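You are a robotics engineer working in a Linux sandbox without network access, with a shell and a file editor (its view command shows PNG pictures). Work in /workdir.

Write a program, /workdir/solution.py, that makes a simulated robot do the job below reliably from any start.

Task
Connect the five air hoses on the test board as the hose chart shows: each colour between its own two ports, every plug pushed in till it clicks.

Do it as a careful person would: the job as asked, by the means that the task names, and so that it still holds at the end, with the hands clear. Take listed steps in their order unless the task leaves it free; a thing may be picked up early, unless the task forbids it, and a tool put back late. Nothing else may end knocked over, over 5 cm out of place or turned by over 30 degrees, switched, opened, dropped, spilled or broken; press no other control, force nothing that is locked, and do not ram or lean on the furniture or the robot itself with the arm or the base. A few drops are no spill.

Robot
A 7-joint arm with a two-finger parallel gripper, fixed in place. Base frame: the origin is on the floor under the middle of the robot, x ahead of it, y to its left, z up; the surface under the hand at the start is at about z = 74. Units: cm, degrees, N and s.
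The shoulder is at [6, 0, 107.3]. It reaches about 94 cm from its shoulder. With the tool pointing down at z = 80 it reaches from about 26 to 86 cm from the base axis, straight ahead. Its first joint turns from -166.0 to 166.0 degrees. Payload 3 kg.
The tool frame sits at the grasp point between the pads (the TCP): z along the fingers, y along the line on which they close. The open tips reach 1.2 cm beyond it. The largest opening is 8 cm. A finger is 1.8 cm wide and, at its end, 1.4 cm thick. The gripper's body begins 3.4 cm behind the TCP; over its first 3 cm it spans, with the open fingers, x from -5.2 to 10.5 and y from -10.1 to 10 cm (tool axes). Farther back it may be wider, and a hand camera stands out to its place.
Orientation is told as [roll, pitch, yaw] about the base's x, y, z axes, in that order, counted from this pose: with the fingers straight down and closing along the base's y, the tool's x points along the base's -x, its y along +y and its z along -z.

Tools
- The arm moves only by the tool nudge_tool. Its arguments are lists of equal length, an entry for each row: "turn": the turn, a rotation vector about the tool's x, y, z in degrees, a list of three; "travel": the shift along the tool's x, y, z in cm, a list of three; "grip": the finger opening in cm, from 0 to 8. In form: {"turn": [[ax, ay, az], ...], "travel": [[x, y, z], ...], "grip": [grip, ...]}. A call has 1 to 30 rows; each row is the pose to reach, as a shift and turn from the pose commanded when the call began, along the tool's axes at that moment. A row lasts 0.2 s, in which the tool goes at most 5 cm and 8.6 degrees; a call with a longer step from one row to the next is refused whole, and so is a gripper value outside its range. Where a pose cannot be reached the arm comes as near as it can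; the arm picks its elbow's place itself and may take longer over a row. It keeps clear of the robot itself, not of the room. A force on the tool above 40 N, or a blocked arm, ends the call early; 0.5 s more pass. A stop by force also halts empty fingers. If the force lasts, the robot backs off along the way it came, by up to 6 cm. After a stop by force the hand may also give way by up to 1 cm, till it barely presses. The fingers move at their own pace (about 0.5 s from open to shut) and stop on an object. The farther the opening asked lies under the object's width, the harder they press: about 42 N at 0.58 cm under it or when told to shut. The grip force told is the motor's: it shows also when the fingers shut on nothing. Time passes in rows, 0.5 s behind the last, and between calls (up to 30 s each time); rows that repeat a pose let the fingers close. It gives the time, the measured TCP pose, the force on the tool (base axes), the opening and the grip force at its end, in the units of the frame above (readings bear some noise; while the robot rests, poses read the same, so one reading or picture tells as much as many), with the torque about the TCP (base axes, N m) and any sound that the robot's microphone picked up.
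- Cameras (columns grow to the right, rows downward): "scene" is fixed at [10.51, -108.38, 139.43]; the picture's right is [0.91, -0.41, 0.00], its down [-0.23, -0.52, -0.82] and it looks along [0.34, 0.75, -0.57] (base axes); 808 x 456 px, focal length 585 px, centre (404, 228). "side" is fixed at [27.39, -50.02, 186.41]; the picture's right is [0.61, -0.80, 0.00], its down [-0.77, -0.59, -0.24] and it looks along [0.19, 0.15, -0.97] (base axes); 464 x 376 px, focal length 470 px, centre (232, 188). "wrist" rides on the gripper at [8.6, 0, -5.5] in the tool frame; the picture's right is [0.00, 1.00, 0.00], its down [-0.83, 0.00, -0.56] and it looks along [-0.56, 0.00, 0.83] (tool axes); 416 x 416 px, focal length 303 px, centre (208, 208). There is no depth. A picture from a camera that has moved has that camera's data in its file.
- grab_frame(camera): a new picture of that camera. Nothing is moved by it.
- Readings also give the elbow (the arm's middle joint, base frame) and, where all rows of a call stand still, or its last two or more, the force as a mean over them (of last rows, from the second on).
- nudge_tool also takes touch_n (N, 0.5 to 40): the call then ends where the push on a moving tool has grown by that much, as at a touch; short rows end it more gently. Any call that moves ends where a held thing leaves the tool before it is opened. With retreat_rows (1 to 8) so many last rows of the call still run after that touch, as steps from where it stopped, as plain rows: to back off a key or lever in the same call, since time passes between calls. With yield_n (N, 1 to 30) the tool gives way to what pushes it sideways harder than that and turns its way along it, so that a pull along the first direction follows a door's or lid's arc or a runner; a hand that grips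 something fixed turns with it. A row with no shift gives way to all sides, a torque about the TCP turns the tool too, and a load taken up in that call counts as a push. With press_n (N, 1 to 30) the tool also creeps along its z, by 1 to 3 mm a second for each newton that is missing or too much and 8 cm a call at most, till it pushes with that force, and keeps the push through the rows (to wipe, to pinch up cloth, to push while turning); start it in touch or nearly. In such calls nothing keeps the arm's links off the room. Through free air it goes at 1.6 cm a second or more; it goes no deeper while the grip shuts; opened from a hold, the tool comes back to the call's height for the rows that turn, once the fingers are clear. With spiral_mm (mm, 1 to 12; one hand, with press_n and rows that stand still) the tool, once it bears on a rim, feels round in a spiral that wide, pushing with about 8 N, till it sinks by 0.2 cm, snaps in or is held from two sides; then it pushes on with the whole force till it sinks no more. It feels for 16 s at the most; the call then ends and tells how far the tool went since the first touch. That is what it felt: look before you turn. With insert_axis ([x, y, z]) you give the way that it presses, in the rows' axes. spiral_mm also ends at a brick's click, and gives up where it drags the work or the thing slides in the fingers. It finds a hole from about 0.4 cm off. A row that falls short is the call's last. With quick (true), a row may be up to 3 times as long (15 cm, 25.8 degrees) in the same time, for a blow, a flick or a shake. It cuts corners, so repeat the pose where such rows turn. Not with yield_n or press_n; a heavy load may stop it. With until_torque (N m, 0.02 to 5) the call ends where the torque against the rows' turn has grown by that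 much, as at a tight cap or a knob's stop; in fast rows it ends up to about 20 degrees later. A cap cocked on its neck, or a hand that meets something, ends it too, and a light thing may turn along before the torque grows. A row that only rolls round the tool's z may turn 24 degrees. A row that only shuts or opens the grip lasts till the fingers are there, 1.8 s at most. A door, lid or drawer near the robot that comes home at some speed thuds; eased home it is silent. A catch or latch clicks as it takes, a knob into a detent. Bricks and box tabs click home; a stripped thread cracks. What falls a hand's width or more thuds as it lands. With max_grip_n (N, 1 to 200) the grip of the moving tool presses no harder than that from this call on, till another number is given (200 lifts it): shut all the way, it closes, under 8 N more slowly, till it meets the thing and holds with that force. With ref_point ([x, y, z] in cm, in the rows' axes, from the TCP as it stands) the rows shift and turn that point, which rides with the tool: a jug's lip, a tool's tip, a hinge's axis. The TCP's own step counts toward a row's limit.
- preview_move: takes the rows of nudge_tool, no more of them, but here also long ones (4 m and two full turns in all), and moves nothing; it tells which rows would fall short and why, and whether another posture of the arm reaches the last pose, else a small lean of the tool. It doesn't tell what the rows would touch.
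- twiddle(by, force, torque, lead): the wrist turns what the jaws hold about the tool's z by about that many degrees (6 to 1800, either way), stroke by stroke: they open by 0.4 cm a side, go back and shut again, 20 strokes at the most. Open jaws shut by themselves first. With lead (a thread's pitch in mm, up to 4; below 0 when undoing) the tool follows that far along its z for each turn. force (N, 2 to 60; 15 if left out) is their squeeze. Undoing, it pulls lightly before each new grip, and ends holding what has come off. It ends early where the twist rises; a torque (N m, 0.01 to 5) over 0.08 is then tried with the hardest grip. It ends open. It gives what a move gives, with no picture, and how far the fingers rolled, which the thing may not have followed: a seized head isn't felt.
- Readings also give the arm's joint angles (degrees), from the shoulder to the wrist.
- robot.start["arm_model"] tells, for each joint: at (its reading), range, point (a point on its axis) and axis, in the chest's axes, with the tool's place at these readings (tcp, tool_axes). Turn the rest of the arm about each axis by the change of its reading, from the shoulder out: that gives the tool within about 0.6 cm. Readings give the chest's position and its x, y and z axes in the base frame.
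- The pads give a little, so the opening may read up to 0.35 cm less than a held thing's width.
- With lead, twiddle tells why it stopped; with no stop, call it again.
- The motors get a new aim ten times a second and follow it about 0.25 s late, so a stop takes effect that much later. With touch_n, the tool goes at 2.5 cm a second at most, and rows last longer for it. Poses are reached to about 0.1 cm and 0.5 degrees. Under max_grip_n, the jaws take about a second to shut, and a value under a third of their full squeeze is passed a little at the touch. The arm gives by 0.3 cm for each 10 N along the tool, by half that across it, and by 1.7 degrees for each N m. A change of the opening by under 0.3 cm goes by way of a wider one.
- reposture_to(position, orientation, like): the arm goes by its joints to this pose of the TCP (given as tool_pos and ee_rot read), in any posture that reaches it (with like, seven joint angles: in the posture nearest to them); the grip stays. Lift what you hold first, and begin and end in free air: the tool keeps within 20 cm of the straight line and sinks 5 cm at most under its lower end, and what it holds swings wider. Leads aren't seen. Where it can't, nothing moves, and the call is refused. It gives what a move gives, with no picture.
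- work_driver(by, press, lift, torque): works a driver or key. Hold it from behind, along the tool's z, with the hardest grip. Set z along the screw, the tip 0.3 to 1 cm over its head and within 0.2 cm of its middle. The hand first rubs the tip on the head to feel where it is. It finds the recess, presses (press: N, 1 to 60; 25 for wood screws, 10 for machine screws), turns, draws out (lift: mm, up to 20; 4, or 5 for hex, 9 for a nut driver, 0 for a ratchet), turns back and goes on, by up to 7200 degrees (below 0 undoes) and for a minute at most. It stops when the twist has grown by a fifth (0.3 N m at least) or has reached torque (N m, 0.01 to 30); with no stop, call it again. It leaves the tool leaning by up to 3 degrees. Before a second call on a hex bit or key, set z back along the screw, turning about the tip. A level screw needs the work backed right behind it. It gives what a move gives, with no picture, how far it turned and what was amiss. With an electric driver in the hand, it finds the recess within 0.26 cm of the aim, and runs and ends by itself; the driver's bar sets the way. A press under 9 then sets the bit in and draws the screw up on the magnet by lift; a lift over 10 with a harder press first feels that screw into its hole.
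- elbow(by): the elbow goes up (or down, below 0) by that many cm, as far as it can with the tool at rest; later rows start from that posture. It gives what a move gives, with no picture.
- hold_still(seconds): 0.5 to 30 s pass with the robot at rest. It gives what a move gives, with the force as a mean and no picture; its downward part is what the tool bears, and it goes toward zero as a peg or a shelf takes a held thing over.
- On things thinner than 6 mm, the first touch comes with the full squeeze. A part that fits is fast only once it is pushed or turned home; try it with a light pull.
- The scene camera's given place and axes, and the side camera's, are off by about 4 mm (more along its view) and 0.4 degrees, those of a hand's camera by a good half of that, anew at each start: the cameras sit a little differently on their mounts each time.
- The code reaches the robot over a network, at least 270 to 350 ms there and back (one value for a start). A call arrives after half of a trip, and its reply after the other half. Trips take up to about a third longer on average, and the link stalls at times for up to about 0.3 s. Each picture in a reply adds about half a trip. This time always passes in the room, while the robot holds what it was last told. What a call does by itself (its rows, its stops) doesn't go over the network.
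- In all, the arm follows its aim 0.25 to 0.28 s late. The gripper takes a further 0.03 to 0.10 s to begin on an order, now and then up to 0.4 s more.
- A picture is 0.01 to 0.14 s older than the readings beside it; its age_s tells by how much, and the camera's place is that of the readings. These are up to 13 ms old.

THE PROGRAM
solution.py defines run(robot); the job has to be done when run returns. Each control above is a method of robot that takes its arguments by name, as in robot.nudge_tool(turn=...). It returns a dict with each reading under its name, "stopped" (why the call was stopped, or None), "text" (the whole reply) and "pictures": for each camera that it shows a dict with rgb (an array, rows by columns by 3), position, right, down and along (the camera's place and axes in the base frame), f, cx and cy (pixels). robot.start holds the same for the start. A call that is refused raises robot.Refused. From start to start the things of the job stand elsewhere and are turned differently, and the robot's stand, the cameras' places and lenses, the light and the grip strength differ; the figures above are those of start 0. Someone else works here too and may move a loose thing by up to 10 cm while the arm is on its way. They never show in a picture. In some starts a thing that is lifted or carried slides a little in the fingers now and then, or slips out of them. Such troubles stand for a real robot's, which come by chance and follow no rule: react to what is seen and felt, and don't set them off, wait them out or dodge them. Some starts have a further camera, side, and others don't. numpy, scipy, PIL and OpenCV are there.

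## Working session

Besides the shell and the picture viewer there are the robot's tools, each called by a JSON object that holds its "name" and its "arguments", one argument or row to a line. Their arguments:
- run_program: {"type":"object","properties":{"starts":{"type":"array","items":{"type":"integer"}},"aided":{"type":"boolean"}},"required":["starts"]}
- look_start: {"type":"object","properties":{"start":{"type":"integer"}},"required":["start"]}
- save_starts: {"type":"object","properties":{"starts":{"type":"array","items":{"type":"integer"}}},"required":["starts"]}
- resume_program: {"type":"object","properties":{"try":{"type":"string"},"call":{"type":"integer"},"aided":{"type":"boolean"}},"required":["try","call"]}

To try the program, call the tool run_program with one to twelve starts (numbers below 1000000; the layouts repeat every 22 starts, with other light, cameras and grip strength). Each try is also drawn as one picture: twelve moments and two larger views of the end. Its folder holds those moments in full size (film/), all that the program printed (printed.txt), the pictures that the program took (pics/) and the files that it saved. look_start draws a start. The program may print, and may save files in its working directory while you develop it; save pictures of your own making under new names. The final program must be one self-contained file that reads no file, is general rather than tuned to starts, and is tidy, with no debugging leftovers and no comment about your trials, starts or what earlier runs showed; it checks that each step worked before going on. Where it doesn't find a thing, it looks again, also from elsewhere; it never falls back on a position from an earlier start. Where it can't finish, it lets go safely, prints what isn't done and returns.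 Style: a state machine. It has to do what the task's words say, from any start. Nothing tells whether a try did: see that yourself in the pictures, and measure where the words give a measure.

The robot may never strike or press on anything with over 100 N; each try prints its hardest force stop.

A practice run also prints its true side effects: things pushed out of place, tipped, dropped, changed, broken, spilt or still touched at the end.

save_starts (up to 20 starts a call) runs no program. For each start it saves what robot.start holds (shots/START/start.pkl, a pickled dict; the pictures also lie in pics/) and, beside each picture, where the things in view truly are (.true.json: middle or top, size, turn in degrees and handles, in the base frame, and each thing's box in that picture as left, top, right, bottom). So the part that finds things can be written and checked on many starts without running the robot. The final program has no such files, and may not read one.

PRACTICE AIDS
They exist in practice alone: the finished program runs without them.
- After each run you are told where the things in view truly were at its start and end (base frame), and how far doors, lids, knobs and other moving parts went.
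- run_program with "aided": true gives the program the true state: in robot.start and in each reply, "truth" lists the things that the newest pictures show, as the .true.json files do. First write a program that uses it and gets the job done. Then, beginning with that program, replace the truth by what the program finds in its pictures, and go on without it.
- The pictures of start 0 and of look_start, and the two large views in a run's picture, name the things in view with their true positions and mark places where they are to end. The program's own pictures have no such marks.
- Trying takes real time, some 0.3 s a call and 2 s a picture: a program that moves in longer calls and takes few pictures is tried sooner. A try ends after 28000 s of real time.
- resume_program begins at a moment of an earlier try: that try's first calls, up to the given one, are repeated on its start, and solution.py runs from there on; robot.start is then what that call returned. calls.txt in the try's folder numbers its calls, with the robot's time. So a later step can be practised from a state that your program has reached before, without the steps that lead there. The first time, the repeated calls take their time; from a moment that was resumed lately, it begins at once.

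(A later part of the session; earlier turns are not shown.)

```bash
cd /workdir && cat dev/p6_plan.py
```

```text
# ----------------------------------------------------------------- planning

TRAVEL_HEIGHT = 36.0
CARRY_HEIGHT = 43.0  # a hose hangs clear of the board from here
HOVER = TIP + 0.5  # a held plug's middle over its port, before the push
TRAIL_LENGTH = 26.5  # from a port to where the loose end of its hose comes to rest
WIDE, NARROW = 3.2, 2.3  # openings around a plug
ENOUGH_ROOM, AMPLE_ROOM = 4.0, 14.0  # degrees that each joint keeps from its ends
GRIPS_TO_PUSH = [grip_pose(38, 0.75)] + [grip_pose(slant) for slant in (38, 42, 46, 50, 55)]
GRIPS_TO_SHIFT = [grip_pose(45), grip_pose(60), grip_pose(75, 0.9), grip_pose(90, 0.75, 0.0),
                  grip_pose(105, 0.9, 0.0), grip_pose(90, 0.75, 0.0, 180)]
GRIPS_ON_HOSE = [grip_pose(90, 1.1, 0.0, skew + turn)
                 for skew in (0, -28, 28, -52, 52) for turn in (0, 180)]


def sweep(keys, grip):
    """The tool's way while a held plug goes through keys of x, y, z, yaw, pitch and roll."""
    keys = np.array(keys, float)
    path = [plug_pose(keys[0, :3], *keys[0, 3:]) @ grip]
    for start, end in zip(keys, keys[1:]):
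        change = end - start
        count = int(max(np.linalg.norm(change[:3]) / 1.5, np.linalg.norm(change[3:]) / 4)) + 1
        for key in start + np.outer(np.arange(1, count + 1) / count, change):
            path.append(plug_pose(key[:3], *key[3:]) @ grip)
    return path


@dataclass
class Grasp:
    """A way to hold a plug."""
    plug: Plug
    roll: float
    grip: Pose
    opening: float
    cost: float = 0.0

    @property
    def key(self):
        return [*self.plug.place, self.plug.yaw, self.plug.pitch, self.roll]

    @property
    def frame(self):
        return plug_pose(self.plug.place, *self.key[3:])

    @property
    def pose(self):
        return self.frame @ self.grip

    @property
    def hover(self):
        """Where the hand takes its last look: straight back from the plug, or straight up."""
        back = self.frame.axes[:, 2] if self.plug.pitch < 45 else -self.pose.axes[:, 2]
        return self.pose.shifted(5.5 * back)


@dataclass
class Approach:
    """The way down to a grasp, as legs that each end in a look, and the posture at its top."""
    grasp: Grasp
    legs: list
    joints: np.ndarray
    cost: float


class ArmPlanner:
    """Finds postures in which the arm can follow the hand, and ways between postures."""

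    def __init__(self, arm, room):
        self.arm, self.room, self.kinematics = arm, room, arm.kinematics

    @property
    def shoulder(self):
        return self.arm.board.inverse().apply(self.kinematics.shoulder)

    def arm_room(self, joints):
        """For rows of postures, the arm's clearance, scaled like a joint's room."""
        bulges = self.arm.board.inverse().apply(self.kinematics.bulges(joints))
        from_base = np.linalg.norm((bulges[:, 4:] - self.shoulder)[..., :2], axis=-1).min(1)
        return ENOUGH_ROOM + 3 * np.minimum(self.room.arm_clearance(bulges), from_base - 17)

    def postures(self, pose):
        """Rows of postures that reach a pose with room to spare."""
        joints = self.kinematics.postures(self.arm.board @ pose)
        if not len(joints) or np.linalg.norm((pose.place - self.shoulder)[:2]) < 24:
            return joints[:0]
        return joints[np.minimum(self.kinematics.margin(joints), self.arm_room(joints)) > ENOUGH_ROOM]

    def follow_up(self, path, joints):
        """For rows of starting postures: the least room along a path, and where each ends."""
        history, room = self.kinematics.track(joints, [self.arm.board @ pose for pose in path])
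        clear = self.arm_room(history.reshape(-1, 7)).reshape(len(path), -1).min(0)
        return np.minimum(room, clear), history[-1]

    def effort(self, joints):
        """How awkward rows of postures are, and how far from the present one."""
        return (0.04 * abs(joints[:, 2]) + 0.03 * abs(joints[:, 4])
                + 0.012 * abs(joints - self.arm.joints).sum(1))

    def postures_for(self, path):
        """Postures at a path's start from which the arm can follow it, best first."""
        joints = self.postures(path[-1])
        if not len(joints):
            return []
        room, starts = self.follow_up(path[::-1], joints)
        order = np.argsort(self.effort(starts) - np.minimum(room, 22))
        return [starts[k] for k in order if room[k] > ENOUGH_ROOM]

    def room_from_here(self, path):
        return self.follow_up(line(self.arm.aim, path[0]) + path, self.arm.joints[None])[0][0]

    def tool_poses(self, joints):
        places, axes, _, _ = self.kinematics.chain(joints)
        to_board = self.arm.board.inverse()
        return [to_board @ Pose(*pose) for pose in zip(places, axes)]

    def swing_is_free(self, joints, lowest):
        """Whether the hand stays over everything, fingers downward, through rows of postures."""
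        path = self.tool_poses(joints)
        places = np.array([pose.place for pose in path])
        return (places[:, 2].min() > lowest and max(pose.axes[2, 2] for pose in path) < 0.1
                and np.linalg.norm((places - self.shoulder)[:, :2], axis=1).min() > 24
                and self.arm_room(joints).min() > ENOUGH_ROOM - 2
                and self.room.clearance(path, 8.0, self.room.travel_heights) > 0)

    def short_swings(self, start, end):
        """Postures that cut a swing into parts in which the tool goes fairly straight."""
        places = self.kinematics.chain(np.linspace(start, end, 15))[0]
        bow = np.linalg.norm(places - np.linspace(places[0], places[-1], 15), axis=1).max()
        if bow < 18 and places[:, 2].min() > min(places[0, 2], places[-1, 2]) - 4:
            return [end]
        middle = (start + end) / 2
        return self.short_swings(start, middle) + self.short_swings(middle, end)

    def routes(self, goal, lowest):
        """Free ways from the present posture to another, as lists of postures."""
        start = self.arm.joints
        detours = np.random.default_rng(0).normal(size=(250, 7)) * [20, 20, 20, 25, 20, 25, 5]
        detours = np.vstack([np.zeros(7), detours[np.argsort(np.linalg.norm(detours, axis=1))]])
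        for detour in detours:
            via = (start + goal) / 2 + detour
            joints = np.vstack([np.linspace(start, via, 14), np.linspace(via, goal, 14)])
            if self.kinematics.margin(via) > 2 and self.swing_is_free(joints, lowest):
                yield (self.short_swings(start, via) + self.short_swings(via, goal)
                       if detour.any() else self.short_swings(start, goal))


class Planner(ArmPlanner):
    """Works out ways for the hand that touch nothing and that the arm can follow."""

    def __init__(self, arm, room):
        super().__init__(arm, room)
        self.loose = []  # the loose plugs as last seen

    def grasps(self, plug, grips):
        """The ways to grasp a plug in which the hand touches nothing else, best first."""
        plugs, hoses = self.room.clutter(plug, self.loose)
        heights = np.maximum(self.room.heights, plugs)
        found = []
        for roll in (0,) if plug.lead else (0, -12, 12, -25, 25, -45, 45):
            for rank, grip in enumerate(grips):
                skewed = abs(grip.axes[1, 1]) < 0.8
                options = []
                for opening in (WIDE + 1.5, WIDE + 0.7) if skewed else (WIDE, NARROW):
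                    grasp = Grasp(plug, roll, grip, opening)
                    if (self.room.clearance([grasp.pose], opening, heights) < 0.08 or
                            self.room.clearance(line(grasp.pose, grasp.hover), opening, heights) < 0):
                        continue
                    tips = np.vstack([grasp.pose.apply(finger_points(gap))
                                      for gap in (1.5, 2.5, opening + 0.3)])
                    pinched = (tips[:, 2] < self.room.at(hoses, tips)).any()
                    grasp.cost = (10 * rank / len(grips) + abs(roll) / 4 + 3 * len(options)
                                  + 20 * pinched + (6 + plug.lead / 3) * (plug.lead > 0))
                    options.append(grasp)
                found += sorted(options, key=lambda grasp: grasp.cost)[:1]
        return sorted(found, key=lambda grasp: grasp.cost)

    def tops_over(self, pose):
        """Poses in the free space over a low one, from which to come down to it."""
        away = (pose.place - self.shoulder)[:2]
        handy = self.shoulder[:2] + unit(away) * np.clip(np.linalg.norm(away), 50, 62)
        upright = Rotation.from_rotvec(0.6 * np.cross(pose.axes[:, 2], -UP)).as_matrix() @ pose.axes
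        for place, axes in ((pose.place, pose.axes), (handy, upright), (handy, pose.axes)):
            for height in (26.0, TRAVEL_HEIGHT, TRAVEL_HEIGHT + 6):
                top = Pose(at_height(place, max(height, pose.place[2])), axes)
                if self.room.clearance([top], 8.0, self.room.travel_heights) > 1.5:
                    yield top
                    break

    def ways_down(self, grasp):
        """Ways from free space to a view of a plug from the side, and on to the hover over it."""
        hover, count = grasp.hover, 0
        for side, back, rise in ((6, 5, 3), (-6, 5, 3), (6, 3, 9), (-6, 3, 9), (5, 0, 9),
                                 (-5, 0, 9), (3, 3, 5), (-3, 3, 5), (0, 0, 6)):
            aside = hover.shifted(side * hover.axes[:, 1] + rise * UP
                                  - back * heading(grasp.plug.yaw))
            last = line(aside, hover)
            if count < 8 and self.room.clearance(last, 8.0) > 1.0:
                for top in self.tops_over(aside):
                    first = line(top, aside)
                    if self.room.clearance(first[::2], 8.0) > 1.0:
                        count += 1
                        yield first, last

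    def ways_up(self, grasp):
        """Ways to lift a free hose by a grasped plug until it hangs."""
        place, (yaw, pitch, roll) = grasp.plug.place, grasp.key[3:]
        inward = unit(at_height([8.0, 0.0] - place[:2], 0))
        back, upright = -heading(yaw), 95 - np.degrees(np.arccos(grasp.grip.axes[0, 2]))
        for drift, steepness in ((back, 1.0), (inward, 1.0), (back, 0.4), (0 * back, 0.6),
                                 (inward, 0.2)):
            keys = [grasp.key, [*(place + UP * 4), yaw, pitch, roll]]
            for far, height, dip in ((3, 13, 15), (10, 27, 40), (15, CARRY_HEIGHT, 55)):
                keys.append([*at_height(place + far * drift, max(height, place[2] + 4)), yaw,
                             max(min(dip * steepness, upright), pitch), roll])
            path = sweep(keys, grasp.grip)
            if self.room.clearance(path[3:], 1.3) > 0.5:
                yield path

    def leans_at(self, step, grip):
        """The leans with which the hand has room to push a plug home and to let go of it."""
        top = PORTS[step.port]
        heights = np.where(self.room.around(top, PORT_RADIUS + 0.2), 0, self.room.heights)
        for lean in step.leans + tuple(range(-100, 101, 25)):
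            path = sweep([[*(top + UP * rise), lean, 90, 0] for rise in (HOVER, SEATED_HEIGHT)], grip)
            shaken = [path[-1].shifted(0.3 * heading(angle)) for angle in range(0, 360, 90)]
            if self.room.clearance(path + shaken, NARROW + 0.3, heights) > 0:
                yield lean

    def way_round(self, anchor, start, end, grip):
        """A way between two keys for a plug whose hose is plugged in at the anchor, or None."""
        start, end = np.array(start), np.array(end)
        end[3] = start[3] + wrap(end[3] - start[3])
        offsets = start[:2] - anchor[:2], end[:2] - anchor[:2]
        (first, last), (far, near) = map(bearing, offsets), map(np.linalg.norm, offsets)
        lifted = start + [*(6 * UP - heading(first) * np.clip(far - 22, 0, 4)), 0, 3, 0]
        before = end + [*(5 * UP - heading(last) * np.clip(near - 22, 0, 4)), 0, 0, 0]
        for swing, summit in ((10, 19), (7, 20), (14, 17), (18, 15)):
            keys = [start, lifted]
            for share, radius, height in ((0.25, 18, summit - 4), (0.55, swing, summit),
                                          (0.8, (swing + near) / 2, summit - 1)):
                key = start + share * (end - start)
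                key[:3] = at_height(anchor + min(radius, max(far, near))
                                    * heading(first + share * (last - first)), height)
                key[4] = start[4] + share ** 0.6 * (end[4] - start[4])
                keys.append(key)
            path = sweep(keys + [before, end], grip)
            if self.room.clearance(path[4:-3], 1.3) > 0.3:
                return path
        return None

    def ways_across(self, step, grasp):
        """Ways to bring the loose end of a hose, whose other end is plugged in, over its port."""
        top = PORTS[step.port]
        for lean in self.leans_at(step, grasp.grip):
            before = [*(top + 2.5 * heading(lean) + UP * (HOVER + 1.5)), lean, 90, 0]
            path = self.way_round(PORTS[step.partner], grasp.key, before, grasp.grip)
            if path:
                over = [*(top + UP * (HOVER + 1.0)), lean, 90, 0]
                yield path + sweep([before, over, [*(top + UP * HOVER), lean, 90, 0]], grasp.grip)

    def approach(self, grasps, ways_on):
        """The best approach to one of some grasps, of those after which the arm can go on."""
        best = None
        for grasp in grasps:
            if best and best.cost < grasp.cost - AMPLE_ROOM + 8:
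                break
            joints = self.postures(grasp.pose)
            merit = np.full(len(joints), -np.inf)
            for rank, way in zip(range(6 if len(joints) else 0), ways_on(grasp)):
                room = np.minimum(self.follow_up(way, joints)[0], AMPLE_ROOM)
                merit = np.maximum(merit, np.where(room > ENOUGH_ROOM, room - rank, -np.inf))
                if merit.max() >= AMPLE_ROOM - rank - 1:
                    break
            joints, merit = joints[np.isfinite(merit)], merit[np.isfinite(merit)]
            for rank, legs in enumerate(self.ways_down(grasp) if len(joints) else ()):
                way = line(grasp.pose, grasp.hover) + legs[1][::-1] + legs[0][::-1]
                room, tops = self.follow_up(way, joints)
                costs = grasp.cost + rank / 2 + self.effort(tops) / 2 - np.minimum(merit, room)
                k = np.where(room > ENOUGH_ROOM, costs, np.inf).argmin()
                if room[k] > ENOUGH_ROOM and (best is None or costs[k] < best.cost):
                    best = Approach(grasp, legs, tops[k], costs[k])
                if room[k] >= merit.max() - 2:
                    break
        return best

    def grasps_for(self, step, plug):
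        """The grasps of a plug with which it can be pushed into a step's port."""
        grips = [grip for grip in GRIPS_TO_PUSH
                 if next(self.leans_at(step, grip), None) in step.leans]
        return self.grasps(plug, grips or GRIPS_TO_PUSH[:3])

    def tethered(self, step):
        return step.partner in self.room.standing

    def ways_on(self, step, grasp):
        return self.ways_across(step, grasp) if self.tethered(step) else self.ways_up(grasp)

    def fetch(self, step, plug):
        """The best approach to a plug that is to go into a step's port, or None."""
        return self.approach(self.grasps_for(step, plug)[:8],
                             lambda grasp: self.ways_on(step, grasp))

    def can_go_on(self, step, rest):
        """Whether a hose's second plug can be fetched from where it is to come to rest."""
        second = next(other for other in STEPS if other.port == step.partner)
        standing = self.room.standing
        self.room.set_standing(standing + [step.port])
        approach = self.fetch(second, rest)
        self.room.set_standing(standing)
        return approach is not None

    def crowd(self, rest):
        """How much lies around a place where a plug is to come to rest."""
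        plugs, hoses = self.room.clutter(rest, self.loose)
        heights = np.maximum(plugs, hoses / 2)
        return sum(heights[self.room.around(rest.place, radius)].max() for radius in (2, 3.5, 5))

    def lays(self, step, grip, trail):
        """Ways down to a port on which the hanging end of the hose lands toward a bearing."""
        top = PORTS[step.port]
        for lean in self.leans_at(step, grip):
            roll = wrap(trail + 180 - lean)
            for far, pitch in ((22, 60), (18, 60), (18, 72), (14, 72)):
                touch = top + (far + 8) * heading(trail)
                if abs(roll) > 95 or self.room.tall[self.room.around(touch, 3)].any():
                    continue
                keys = [[*at_height(top + away * heading(trail), height), trail + 180, dip, roll]
                        for away, height, dip in (
                            (far, CARRY_HEIGHT, pitch), (far, 28, pitch), (9, 17, 80),
                            (0, top[2] + HOVER + 3, 90), (0, top[2] + HOVER, 90))]
                path = sweep(keys, grip)
                if self.room.clearance(path[:-3], 1.3) > 0.3:
                    place = top + TRAIL_LENGTH * heading(trail - 0.27 * roll)
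                    yield path, Plug(step.colour, at_height(place, 0.9), trail + 0.25 * roll, 12)

    def way_to_lay(self, step, grip):
        """The way down to a port after which the hose's loose end can best be picked up.

        Returns the way and the loose plug as it should come to rest, or None.
        """
        options = []
        for rank, trail in enumerate(step.trails or (-100, -65, 50, 25)):
            for _, (path, rest) in zip(range(12), self.lays(step, grip, trail)):
                if self.postures_for(path):
                    options.append((rank + 3 * self.crowd(rest), path, rest))
                    break
        options.sort(key=lambda option: option[0])
        for _, path, rest in options:
            if self.can_go_on(step, rest):
                return path, rest
        return options[0][1:] if options else None

    def rests(self, step):
        """Places on the table from which a plug can be fetched for a step, best first."""
        if self.tethered(step):
            anchor = PORTS[step.partner]
            yaws = (50, 35, 65, 20, 80) if anchor[1] > 3 else (-95, -80, -110, -65, -50)
            options = [(anchor + 25.5 * heading(yaw), yaw) for yaw in yaws]
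        else:
            options = [((x, 40), yaw) for x, yaw in ((12, 100), (15, 95), (9, 105), (18, 90), (21, 85))]
        rests = [Plug(step.colour, at_height(place, LYING_HEIGHT), yaw, 0) for place, yaw in options]
        costs = [rank + 3 * self.crowd(rest) for rank, rest in enumerate(rests)]
        return [rests[k] for k in np.argsort(costs) if self.fetch(step, rests[k])] or rests

    def ways_aside(self, step, key, grip, rests, lead=0.0):
        """Ways to put a held hose down, so that its plug comes to one of the rests.

        For a hose that is plugged in they begin at the key, for a free one up where it hangs.
        """
        for rest in rests:
            if self.tethered(step):
                end = [*(rest.place + 0.5 * UP), rest.yaw, 5, 0]
                path = self.way_round(PORTS[step.partner], key, end, grip)
                if path:
                    yield path
                continue
            ahead, length = heading(rest.yaw), HOSE_LENGTH + 2 * FERRULE
            for yaw, near in ((rest.yaw, lead), (rest.yaw + 180, length - lead)):
                if near > 22:
                    continue
                keys = [[*at_height(rest.place + along * ahead, height), yaw, 0, 0]
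                        for along, height in ((-24, CARRY_HEIGHT), (-24, 26 - near / 3),
                                              (1 - 0.6 * near, 7), (-near, 1.2))]
                path = sweep(keys, grip)
                if self.room.clearance(path, WIDE) > 0.3:
                    yield path

    def ways_off(self, step, grasp, rests):
        """Ways on from a grasp that only serves to move the hose to a better place."""
        if self.tethered(step):
            return self.ways_aside(step, grasp.key, grasp.grip, rests)
        ways = self.ways_aside(step, grasp.key, grasp.grip, rests, grasp.plug.lead)
        return self.ways_up(grasp) if any(map(self.postures_for, ways)) else ()

    def grasps_to_shift(self, plug):
        return self.grasps(plug, GRIPS_ON_HOSE if plug.lead else GRIPS_TO_SHIFT)

    def way_up(self, height):
        """From where the hand is up to a height, as straight as the arm can follow."""
        here = self.arm.aim
        lifted = here.shifted(UP * np.clip(height - here.place[2], 0, 8))
        ways = [line(here, lifted, Pose(at_height(top.place, max(height, here.place[2])), top.axes))
                for top in self.tops_over(lifted)] or [line(here, lifted)]
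        return max(ways, key=lambda way: min(self.room_from_here(way), ENOUGH_ROOM))

    def way_out(self):
        """From between the ports back along the fingers, then up into free space."""
        here, options = self.arm.aim, []
        if here.place[2] > 24 and self.room.clearance([here], 8.0, self.room.travel_heights) > 1:
            return [here, here]
        for back, rise in ((11, 3), (8, 5), (6, 3), (4, 1), (0, 3)):
            clear = here.shifted(-back * here.axes[:, 2] + rise * UP)
            for top in self.tops_over(clear):
                path = line(here, clear, top)
                if self.room.clearance(path[3:], NARROW + 0.3) > 0.3:
                    room = self.room_from_here(path)
                    if room > ENOUGH_ROOM:
                        return path
                    options.append((room, -len(options), path))
        return max(options)[2] if options else line(here, here.shifted(UP * 25))
```

```bash
cd /workdir && cat dev/p7_job.py
```

```text
# -------------------------------------------------------- the state machine

ALL_SPOTS = ((6, -30), (24, -28), (20, 4), (27, 34), (9, 36))
FAR_SPOTS = ((-6, 40), (-6, 12), (-6, -18), (-4, -44), (16, -46), (36, -36), (34, 42))


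def log(*words, **more):
    pass


class Job:
    """Each state is a method that acts, checks the result and returns the next state."""

    MAX_SETBACKS = 7  # for one port
    MAX_SHIFTS = 4

    def __init__(self, robot):
        self.arm = Arm(robot)
        self.room = Room()
        self.planner = Planner(self.arm, self.room)
        self.white = None  # the plate's colour, once the board is found
        self.step = None
        self.setbacks = Counter()  # by step
        self.shifts = Counter()  # by step
        self.misses = []  # where grasps have failed
        self.pops = 0  # of those heard, how many have been looked into
        self.approach = None
        self.rests = []  # not empty while a hose is only being moved to a better place
        self.onward = []  # the way on from the grasp
        self.held = None  # the grasp, while the fingers hold something

    def run(self):
        state = self.find_board
        while state is not None:
            log("==", state.__name__, self.arm.reply["time"], self.step and self.step.port)
            try:
                state = state()
            except Setback as setback:
                print("%s: %s" % (self.step.port if self.step else "board", setback))
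                log("SETBACK", setback, scene=True)
                self.setbacks[self.step] += 1
                state = self.put_aside if self.holding and state != self.put_aside else self.withdraw

    # ---- moving and looking

    @property
    def seated(self):
        return self.room.standing

    @property
    def holding(self):
        return self.held is not None and self.arm.width > (0.08 if self.held.plug.lead else 0.25)

    def go(self, path, speed, **options):
        """Moves along a path; what the fingers hold has to stay in them."""
        self.arm.go(path, speed, **options)
        if self.held and not self.holding:
            raise Setback("the hose left the fingers")

    def swing_to(self, postures):
        """Takes the arm through free space to the first of some postures that it can get to."""
        arm, planner = self.arm, self.planner
        for goal in postures[:6]:
            for _ in range(2):
                ends = planner.tool_poses(np.array([arm.joints, goal]))
                lowest = min(end.place[2] for end in ends) - 4
                route = next(planner.routes(goal, lowest), None)
                if route is None:
                    break
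                log("  swing", arm.joints.round(), np.round(route), arm.reply["time"])
                if all(map(arm.reposture, planner.tool_poses(np.array(route)), route)):
                    return True
        return False

    def travel(self, path, postures=None):
        """Brings the hand through free space to a path's start, ready to follow the path."""
        planner, way = self.planner, line(self.arm.aim, path[0])
        if (postures is None and planner.room_from_here(path) > 2 * ENOUGH_ROOM
                and self.room.clearance(way[::2], 8.0, self.room.travel_heights) > 0):
            self.go(way, 3.0 if self.held else 4.2)
        elif not self.swing_to(postures or planner.postures_for(path)):
            raise Setback("found no way for the arm")

    def look_at(self, target, eye, turn=-105):
        """A picture of a target, with the hand turned so that the arm can hold it."""
        outward = bearing(np.subtract(target, self.planner.shoulder))
        for more in (0, -30, 30, -60, 60, -100, 100):
            pose = looking_pose(eye, target, outward + turn + more)
            if (self.room.clearance([pose], 8.0, self.room.travel_heights) > 0
                    and self.planner.postures_for([pose])):
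                self.travel([pose])
                self.arm.rows([pose], 8.0)
                return [self.arm.look()]
        return []

    def look_down(self, spots):
        """Pictures of spots on the table, each taken as steeply as the arm's reach allows."""
        shoulder, views = self.planner.shoulder, []
        for spot in spots:
            away = spot - shoulder[:2]
            eye = shoulder[:2] + unit(away) * np.clip(np.linalg.norm(away), 36, 64)
            views += self.look_at((*spot, 0), (*eye, 47))
        return views

    def sight(self, view=None):
        sighting = Sighting(view or self.arm.look(), self.white, self.arm.width)
        return sighting

    def survey(self, spots):
        """Looks at some spots, beginning with the nearer end of their row."""
        first, last = (np.linalg.norm(self.arm.aim.place[:2] - spots[k]) for k in (0, -1))
        self.take_in(self.look_down(spots if first < last else spots[::-1]))

    def take_in(self, views):
        """Brings the maps and the list of loose plugs up to date."""
        sightings = [Sighting(view, self.white, 8.0) for view in views]
        if not sightings:
            raise Setback("found no place to look from")
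        self.room.take_in(sightings)
        for sighting in sightings:
            self.room.blank_out(sighting)
        self.room.note_hoses(sightings)
        found = [plug for colour in HOSE_COLOURS
                 for plug in find_plugs(sightings, colour, lambda place: place[2] < 9)]
        log("  loose", ["%s %s %d %d %.2f" % (p.colour[0], p.place.round(1), p.yaw, p.pitch, p.match) for p in found])
        self.planner.loose = found + [
            plug for plug in self.planner.loose if not stencil_weights(plug, sightings)
            and all(np.linalg.norm(plug.place - other.place) > 1.5 for other in found)]

    def measure_grip(self):
        """Looks where the plug sits between the fingers, and corrects the grip by that."""
        if not 0.9 < self.arm.width < 1.7:
            raise Setback("the fingers do not hold the plug's body")
        sighting, grip = self.sight(), self.held.grip
        sighting.view = replace(sighting.view, camera=grip @ CAMERA_IN_TOOL @ self.arm.mount)
        sighting.open[:] = 1

        def doubts(plug):
            return np.array([plug.place[2] * 3, plug.pitch / 4, plug.yaw / 4])

        fits = [fit_plug(Plug(self.step.colour, np.array([along, 0, 0]), 0, 0), [sighting], doubts)
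                for along in (0.0, -0.7, 0.7)]
        plug = max(fits, key=lambda fit: fit.match)
        log("  held", plug.place.round(2), round(plug.yaw, 1), round(plug.pitch, 1), round(plug.swell, 2), round(plug.match, 2), self.arm.width, truth=("held", self.arm.pose @ grip.inverse(), self.step.colour))
        if plug.match < 0.6:
            raise Setback("the plug sits badly in the fingers")
        self.held = replace(self.held, grip=grip.shifted([-plug.place[0], 0, 0]))

    # ---- choosing

    def candidates(self):
        """The loose plugs that would do for the present step."""
        step = self.step
        plugs = [plug for plug in self.planner.loose
                 if plug.colour == step.colour and plug.match > 0.75]
        if self.planner.tethered(step):
            def strain(plug):
                away = (plug.place - PORTS[step.partner])[:2]
                return (abs(np.linalg.norm(away) - TRAIL_LENGTH) / 8 + 5 * (1 - plug.match)
                        + abs(wrap(plug.yaw - bearing(away))) / 45 + len(self.room.trace(plug)) / 6)

            near = [plug for plug in plugs
                    if np.linalg.norm(plug.place - PORTS[step.partner]) < HOSE_LENGTH + 3]
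            return sorted(near, key=strain)[:1]
        if len(plugs) > 2 and self.setbacks[step] < 2:
            # Of two like hoses, first take the one that lies where loose ends will land.
            sides = [plug.place[1] - 17 * plug.axis[1] for plug in plugs]
            return [plug for plug, side in zip(plugs, sides) if side > max(sides) - 15]
        return plugs

    def searches(self):
        """Rows of spots at which to look for the plug: where it should be, then everywhere."""
        plugs = self.candidates()
        if plugs:
            ends = [max(plugs, key=lambda plug: side * plug.place[1]).place[:2] for side in (1, -1)]
            yield [ends[0] + [-5, 0], (ends[0] + ends[1]) / 2 + [5, 0], ends[1] + [-5, 0]][
                :2 if len(plugs) == 1 else 3]
        yield ALL_SPOTS
        yield FAR_SPOTS

    def misses_at(self, plug):
        return sum(np.linalg.norm(plug.place - miss) < 2 for miss in self.misses)

    def plan_to_fetch(self, plugs):
        """The best approach to one of some plugs that lets the hand push it into its port."""
        self.rests = []
        plans = [self.planner.fetch(self.step, plug) for plug in plugs if self.misses_at(plug) < 2]
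        return min(filter(None, plans), default=None,
                   key=lambda plan: plan.cost + 8 * self.misses_at(plan.grasp.plug))

    def plan_to_shift(self, plugs):
        """The best approach to a plug or its hose from which it can be laid in a better place."""
        planner = self.planner
        self.rests = planner.rests(self.step)
        pieces = plugs + [piece for plug in plugs if not planner.tethered(self.step)
                          for piece in self.room.trace(plug)[:12 if len(plugs) > 1 else None]]
        grasps = [grasp for piece in pieces for grasp in planner.grasps_to_shift(piece)[:6]]
        for grasp in grasps:
            grasp.cost += 8 * self.misses_at(grasp.plug)
        grasps.sort(key=lambda grasp: grasp.cost)
        return planner.approach(grasps, lambda grasp: planner.ways_off(self.step, grasp, self.rests))

    def choose_grasp(self, plug):
        """A grasp of a plug under the hand, and a way on, that the arm can follow as it stands."""
        planner, options = self.planner, []
        grasps = planner.grasps_to_shift(plug) if self.rests else planner.grasps_for(self.step, plug)
        for grasp in grasps[:10]:
            if self.arm.aim.distance_to(grasp.hover)[1] > 40 or any(
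                    cost < grasp.cost - 9 for cost, _, _ in options):
                continue
            ways = (planner.ways_off(self.step, grasp, self.rests) if self.rests
                    else planner.ways_on(self.step, grasp))
            for rank, way in zip(range(8), ways):
                room = planner.room_from_here(line(grasp.hover, grasp.pose) + way)
                if room > ENOUGH_ROOM / 2:
                    options.append((grasp.cost + rank - min(room, 10), grasp, way))
                if room > 10:
                    break
        if not options:
            raise Setback("cannot get at the %s" % plug)
        return min(options, key=lambda option: option[0])[1:]

    # ---- states

    def find_board(self):
        """Finds the board roughly in the fixed camera, then exactly with the hand's."""
        arm = self.arm
        arm.set_board(Pose(np.zeros(3), np.eye(3)))
        arm.set_board(sight_board(arm.look("scene"))[0])
        self.room.tall = self.room.within(26, 64, -68, 68)
        self.room.set_standing([])
        arm.follow(self.planner.way_out())
        views = (self.look_at((0, 0, 5), (-2, -2, 37), -165)
                 + self.look_at((0, 8, 5), (-1, 10, 24), -115)
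                 + self.look_at((0, -6, 5), (6, -12, 24), -70))
        close, views = len(views), views + self.look_down(ALL_SPOTS)
        board, mount, agreeing = calibrate(views) if views else (None, None, 0)
        log("  calibration", len(views), agreeing, board.place.round(2), mount.place.round(2))
        if agreeing < 15:
            raise Setback("did not find the board's ports")
        arm.set_board(arm.board @ board)
        arm.mount = mount
        views = [replace(view, camera=board.inverse() @ view.camera @ mount) for view in views]
        self.white = plate_white(views)
        self.take_in(views[close:])
        return self.next_step

    def next_step(self):
        """Picks the next plug to be pushed in, or goes on to check the board."""
        if self.white is None:
            return self.find_board if self.setbacks[None] < 3 else self.finish
        given_up = {step.colour for step in STEPS if self.setbacks[step] >= self.MAX_SETBACKS}
        todo = [step for step in STEPS
                if step.port not in self.seated and step.colour not in given_up]
        if todo and self.arm.pops == self.pops:
            self.step = todo[0]
            return self.find_plug
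        self.step, self.pops = None, self.arm.pops
        return self.check_board if self.setbacks[None] < self.MAX_SETBACKS else self.finish

    def find_plug(self):
        """Looks for the plug to be taken next and plans how to get at it."""
        for spots in self.searches():
            self.survey(spots)
            plugs = self.candidates()
            self.approach = self.plan_to_fetch(plugs)
            if not self.approach and plugs and self.shifts[self.step] < self.MAX_SHIFTS:
                self.approach = self.plan_to_shift(plugs)
            log("  plan", [str(plug) for plug in plugs], self.approach and (str(self.approach.grasp.plug), round(self.approach.cost, 1), self.approach.grasp.cost), [str(rest) for rest in self.rests[:1]])
            if self.approach:
                return self.inspect
        self.setbacks[self.step] += 2
        raise Setback("found no %s plug that the hand can get at" % self.step.colour)

    def inspect(self):
        """Comes down over the plug and measures it from close by, from two sides."""
        approach, rough, sightings = self.approach, self.approach.grasp.plug, []
        self.misses.append(rough.place)
        self.travel(approach.legs[0], [approach.joints])
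        for leg in approach.legs:
            self.go(leg, 3.5, opening=8.0, rest=2)
            sightings.append(self.sight())
        self.room.note_hoses(sightings)
        if rough.lead:
            plug = self.room.hose_near(rough)
        else:
            plugs = find_plugs(sightings, rough.colour,
                               lambda place: np.linalg.norm((place - rough.place)[:2]) < 5)
            plug = min((plug for plug in plugs
                        if abs(wrap(plug.yaw - rough.yaw)) < 35 and plug.match > 0.75),
                       key=lambda plug: np.linalg.norm(plug.place - rough.place), default=None)
        if plug is None:
            raise Setback("the %s is no longer there" % rough)
        log("  close", plug.place.round(2), round(plug.yaw, 1), round(plug.pitch, 1), round(plug.match, 2), plug.lead, truth=("plug", plug_pose(plug.place, plug.yaw, plug.pitch), plug.colour))
        if not plug.lead:
            plug = settled(plug)
            self.planner.loose = [plug if other is rough else other for other in self.planner.loose]
        approach.grasp, self.onward = self.choose_grasp(plug)
        log("  grasp", approach.grasp.cost, approach.grasp.roll, np.degrees(np.arccos(approach.grasp.grip.axes[0, 2])).round(), approach.grasp.grip.place, approach.grasp.grip.axes[:, 1].round(1), approach.grasp.opening)
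        return self.take

    def take(self):
        """Closes the fingers on the plug, or on the hose."""
        arm, grasp = self.arm, self.approach.grasp
        near = grasp.pose.shifted((grasp.hover.place - grasp.pose.place) * 0.4)
        goal = grasp.pose.shifted(-0.12 * UP * (grasp.plug.lead > 0))
        self.go(line(arm.aim, grasp.hover, near), 2.0, opening=grasp.opening, rest=2)
        arm.follow([goal], 0.45, rest=1, touch_n=6)
        log("  down", round(arm.pose.distance_to(goal)[0], 2), arm.force.round(1))
        if arm.pose.distance_to(goal)[0] > 0.3:
            raise Setback("the fingers met something on their way to the %s" % grasp.plug)
        arm.set_opening(0.0)
        self.held = grasp
        log("  width", arm.width, arm.reply["grip_force"])
        if not self.holding:
            raise Setback("the fingers missed the %s" % grasp.plug)
        if not self.rests:
            self.measure_grip()
        return self.carry

    def carry(self):
        """Lifts the plug and brings it over its port, or on toward a better place."""
        step, planner = self.step, self.planner
        self.go(self.onward, 2.5, rest=2)
        self.misses.pop()
        planner.loose = [plug for plug in planner.loose if plug is not self.held.plug]
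        if self.rests:
            self.shifts[step] += 1
            if planner.tethered(step):
                self.expect_loose(self.arm.aim @ self.held.grip.inverse())
                return self.withdraw
            return self.put_aside
        if not planner.tethered(step):
            lay = planner.way_to_lay(step, self.held.grip)
            if lay is None:
                raise Setback("found no way to the port")
            path, rest = lay
            log("  lay", rest, rest.yaw)
            self.travel(path)
            self.go(path, 2.2, rest=2)
            planner.loose.append(replace(rest, match=1.0))
        return self.push

    def expect_loose(self, frame, lead=0.0):
        """Notes where the plug should lie after the hose has been put down."""
        place = at_height(frame.apply([lead, 0, 0]), LYING_HEIGHT)
        self.planner.loose.append(
            Plug(self.step.colour, place, bearing(frame.axes[:, 0]), 0, match=1.0))

    def put_aside(self):
        """Lays the held hose on the table, where its plug can be fetched."""
        step, planner, grip = self.step, self.planner, self.held.grip
        frame, rests = self.arm.aim @ grip.inverse(), self.rests or planner.rests(step)
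        ways = planner.ways_aside(step, plug_key(frame), grip, rests, self.held.plug.lead)
        if planner.tethered(step):
            path = next((way for way in ways if planner.room_from_here(way) > 1), None)
        else:
            self.go(planner.way_up(CARRY_HEIGHT), 2.5)
            path = next(filter(planner.postures_for, ways), None)
            if path:
                self.travel(path)
        if path is None:
            raise Setback("found no place to put the hose down")
        self.go(path, 2.2, rest=2)
        planner.loose += [replace(rests[0], match=1.0)]
        return self.withdraw

    def push(self):
        """Pushes the plug in till it clicks."""
        arm, top = self.arm, PORTS[self.step.port]
        lean = bearing((arm.aim @ self.held.grip.inverse()).axes[:, 2])
        for offset in (0.0, 0.5, -0.5, 0.0):
            self.measure_grip()
            grip = self.held.grip
            self.go([plug_pose(top + UP * HOVER + offset * heading(lean), lean, 90) @ grip], 1.0, rest=1)
            down = (-UP @ arm.aim.axes).tolist()
            arm.rows([arm.aim] * 3, press_n=16, spiral_mm=4, insert_axis=down)
            at, clicked = (arm.pose @ grip.inverse()).place - top, arm.heard("snap")
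            log("  pushed", at.round(2), clicked, arm.force.round(1), arm.reply["time"])
            if not clicked and at[2] < TIP - 0.25:
                arm.rows([arm.aim] * 8, press_n=21, insert_axis=down)
                at, clicked = (arm.pose @ grip.inverse()).place - top, arm.heard("snap")
                log("  again", at.round(2), clicked, arm.force.round(1), arm.reply["time"])
            if clicked:
                return self.let_go
            self.go([arm.aim.shifted(UP * (HOVER + 0.5 - at[2]))], 1.0, rest=1)
        raise Setback("the plug did not go in")

    def let_go(self):
        """Opens the fingers, draws back and looks whether the plug stands in its port."""
        arm, step = self.arm, self.step
        arm.set_opening(NARROW + 0.3)
        self.held = None
        self.room.set_standing(self.seated + [step.port])
        path = self.planner.way_out()
        arm.follow(path[:5], 2.0, rest=1)
        arm.set_opening(5.0)
        plug = standing_plug(step, [self.sight()])
        log("  stands", (plug.place - PORTS[step.port]).round(2), round(plug.match, 2), truth=("plug", plug_pose(plug.place, 0, 90), plug.colour))
        arm.follow(path[4:], 3.0)
        log("  out", scene=True)
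        return self.next_step

    def withdraw(self):
        """Lets go and brings the hand up into free space."""
        self.arm.set_opening(max(WIDE, min(self.arm.opening, 5.0)))
        self.held = None
        for _ in range(2):
            if self.arm.follow(self.planner.way_out(), 2.5):
                break
        log("  out", scene=True)
        return self.next_step

    def check_board(self):
        """Looks whether every plug that was pushed in still stands in its port."""
        doubtful = [step for step in STEPS if step.port in self.seated]
        for eyes in (((20, -18, 42), (20, 22, 42)), ((0, -34, 40), (2, 38, 40))):
            if doubtful:
                sightings = [self.sight(view) for eye in eyes
                             for view in self.look_at((0, 0.2 * eye[1], 6), eye, -60)]
                plugs = [max((standing_plug(step, [sighting]) for sighting in sightings),
                             key=lambda plug: plug.match) for step in doubtful]
                log("  check", [(step.port, round(plug.place[2] - PORTS[step.port][2], 2), round(plug.match, 2)) for step, plug in zip(doubtful, plugs)])
                doubtful = [step for step, plug in zip(doubtful, plugs) if plug.match < 0.6]
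        for step in doubtful:
            print("%s: the plug is not in its port" % step.port)
            self.setbacks[step] += 1
            self.room.set_standing([port for port in self.seated if port != step.port])
        unfinished = any(step.port not in self.seated and self.setbacks[step] < self.MAX_SETBACKS
                         for step in STEPS)
        self.setbacks[None] += 1
        return self.next_step if unfinished else self.finish

    def finish(self):
        """Tells how far the job got."""
        missing = [step.port for step in STEPS if step.port not in self.seated]
        print("Not done: no plug in " + ", ".join(missing) if missing
              else "All five hoses are connected.")
        return None


def run(robot):
    Job(robot).run()
```

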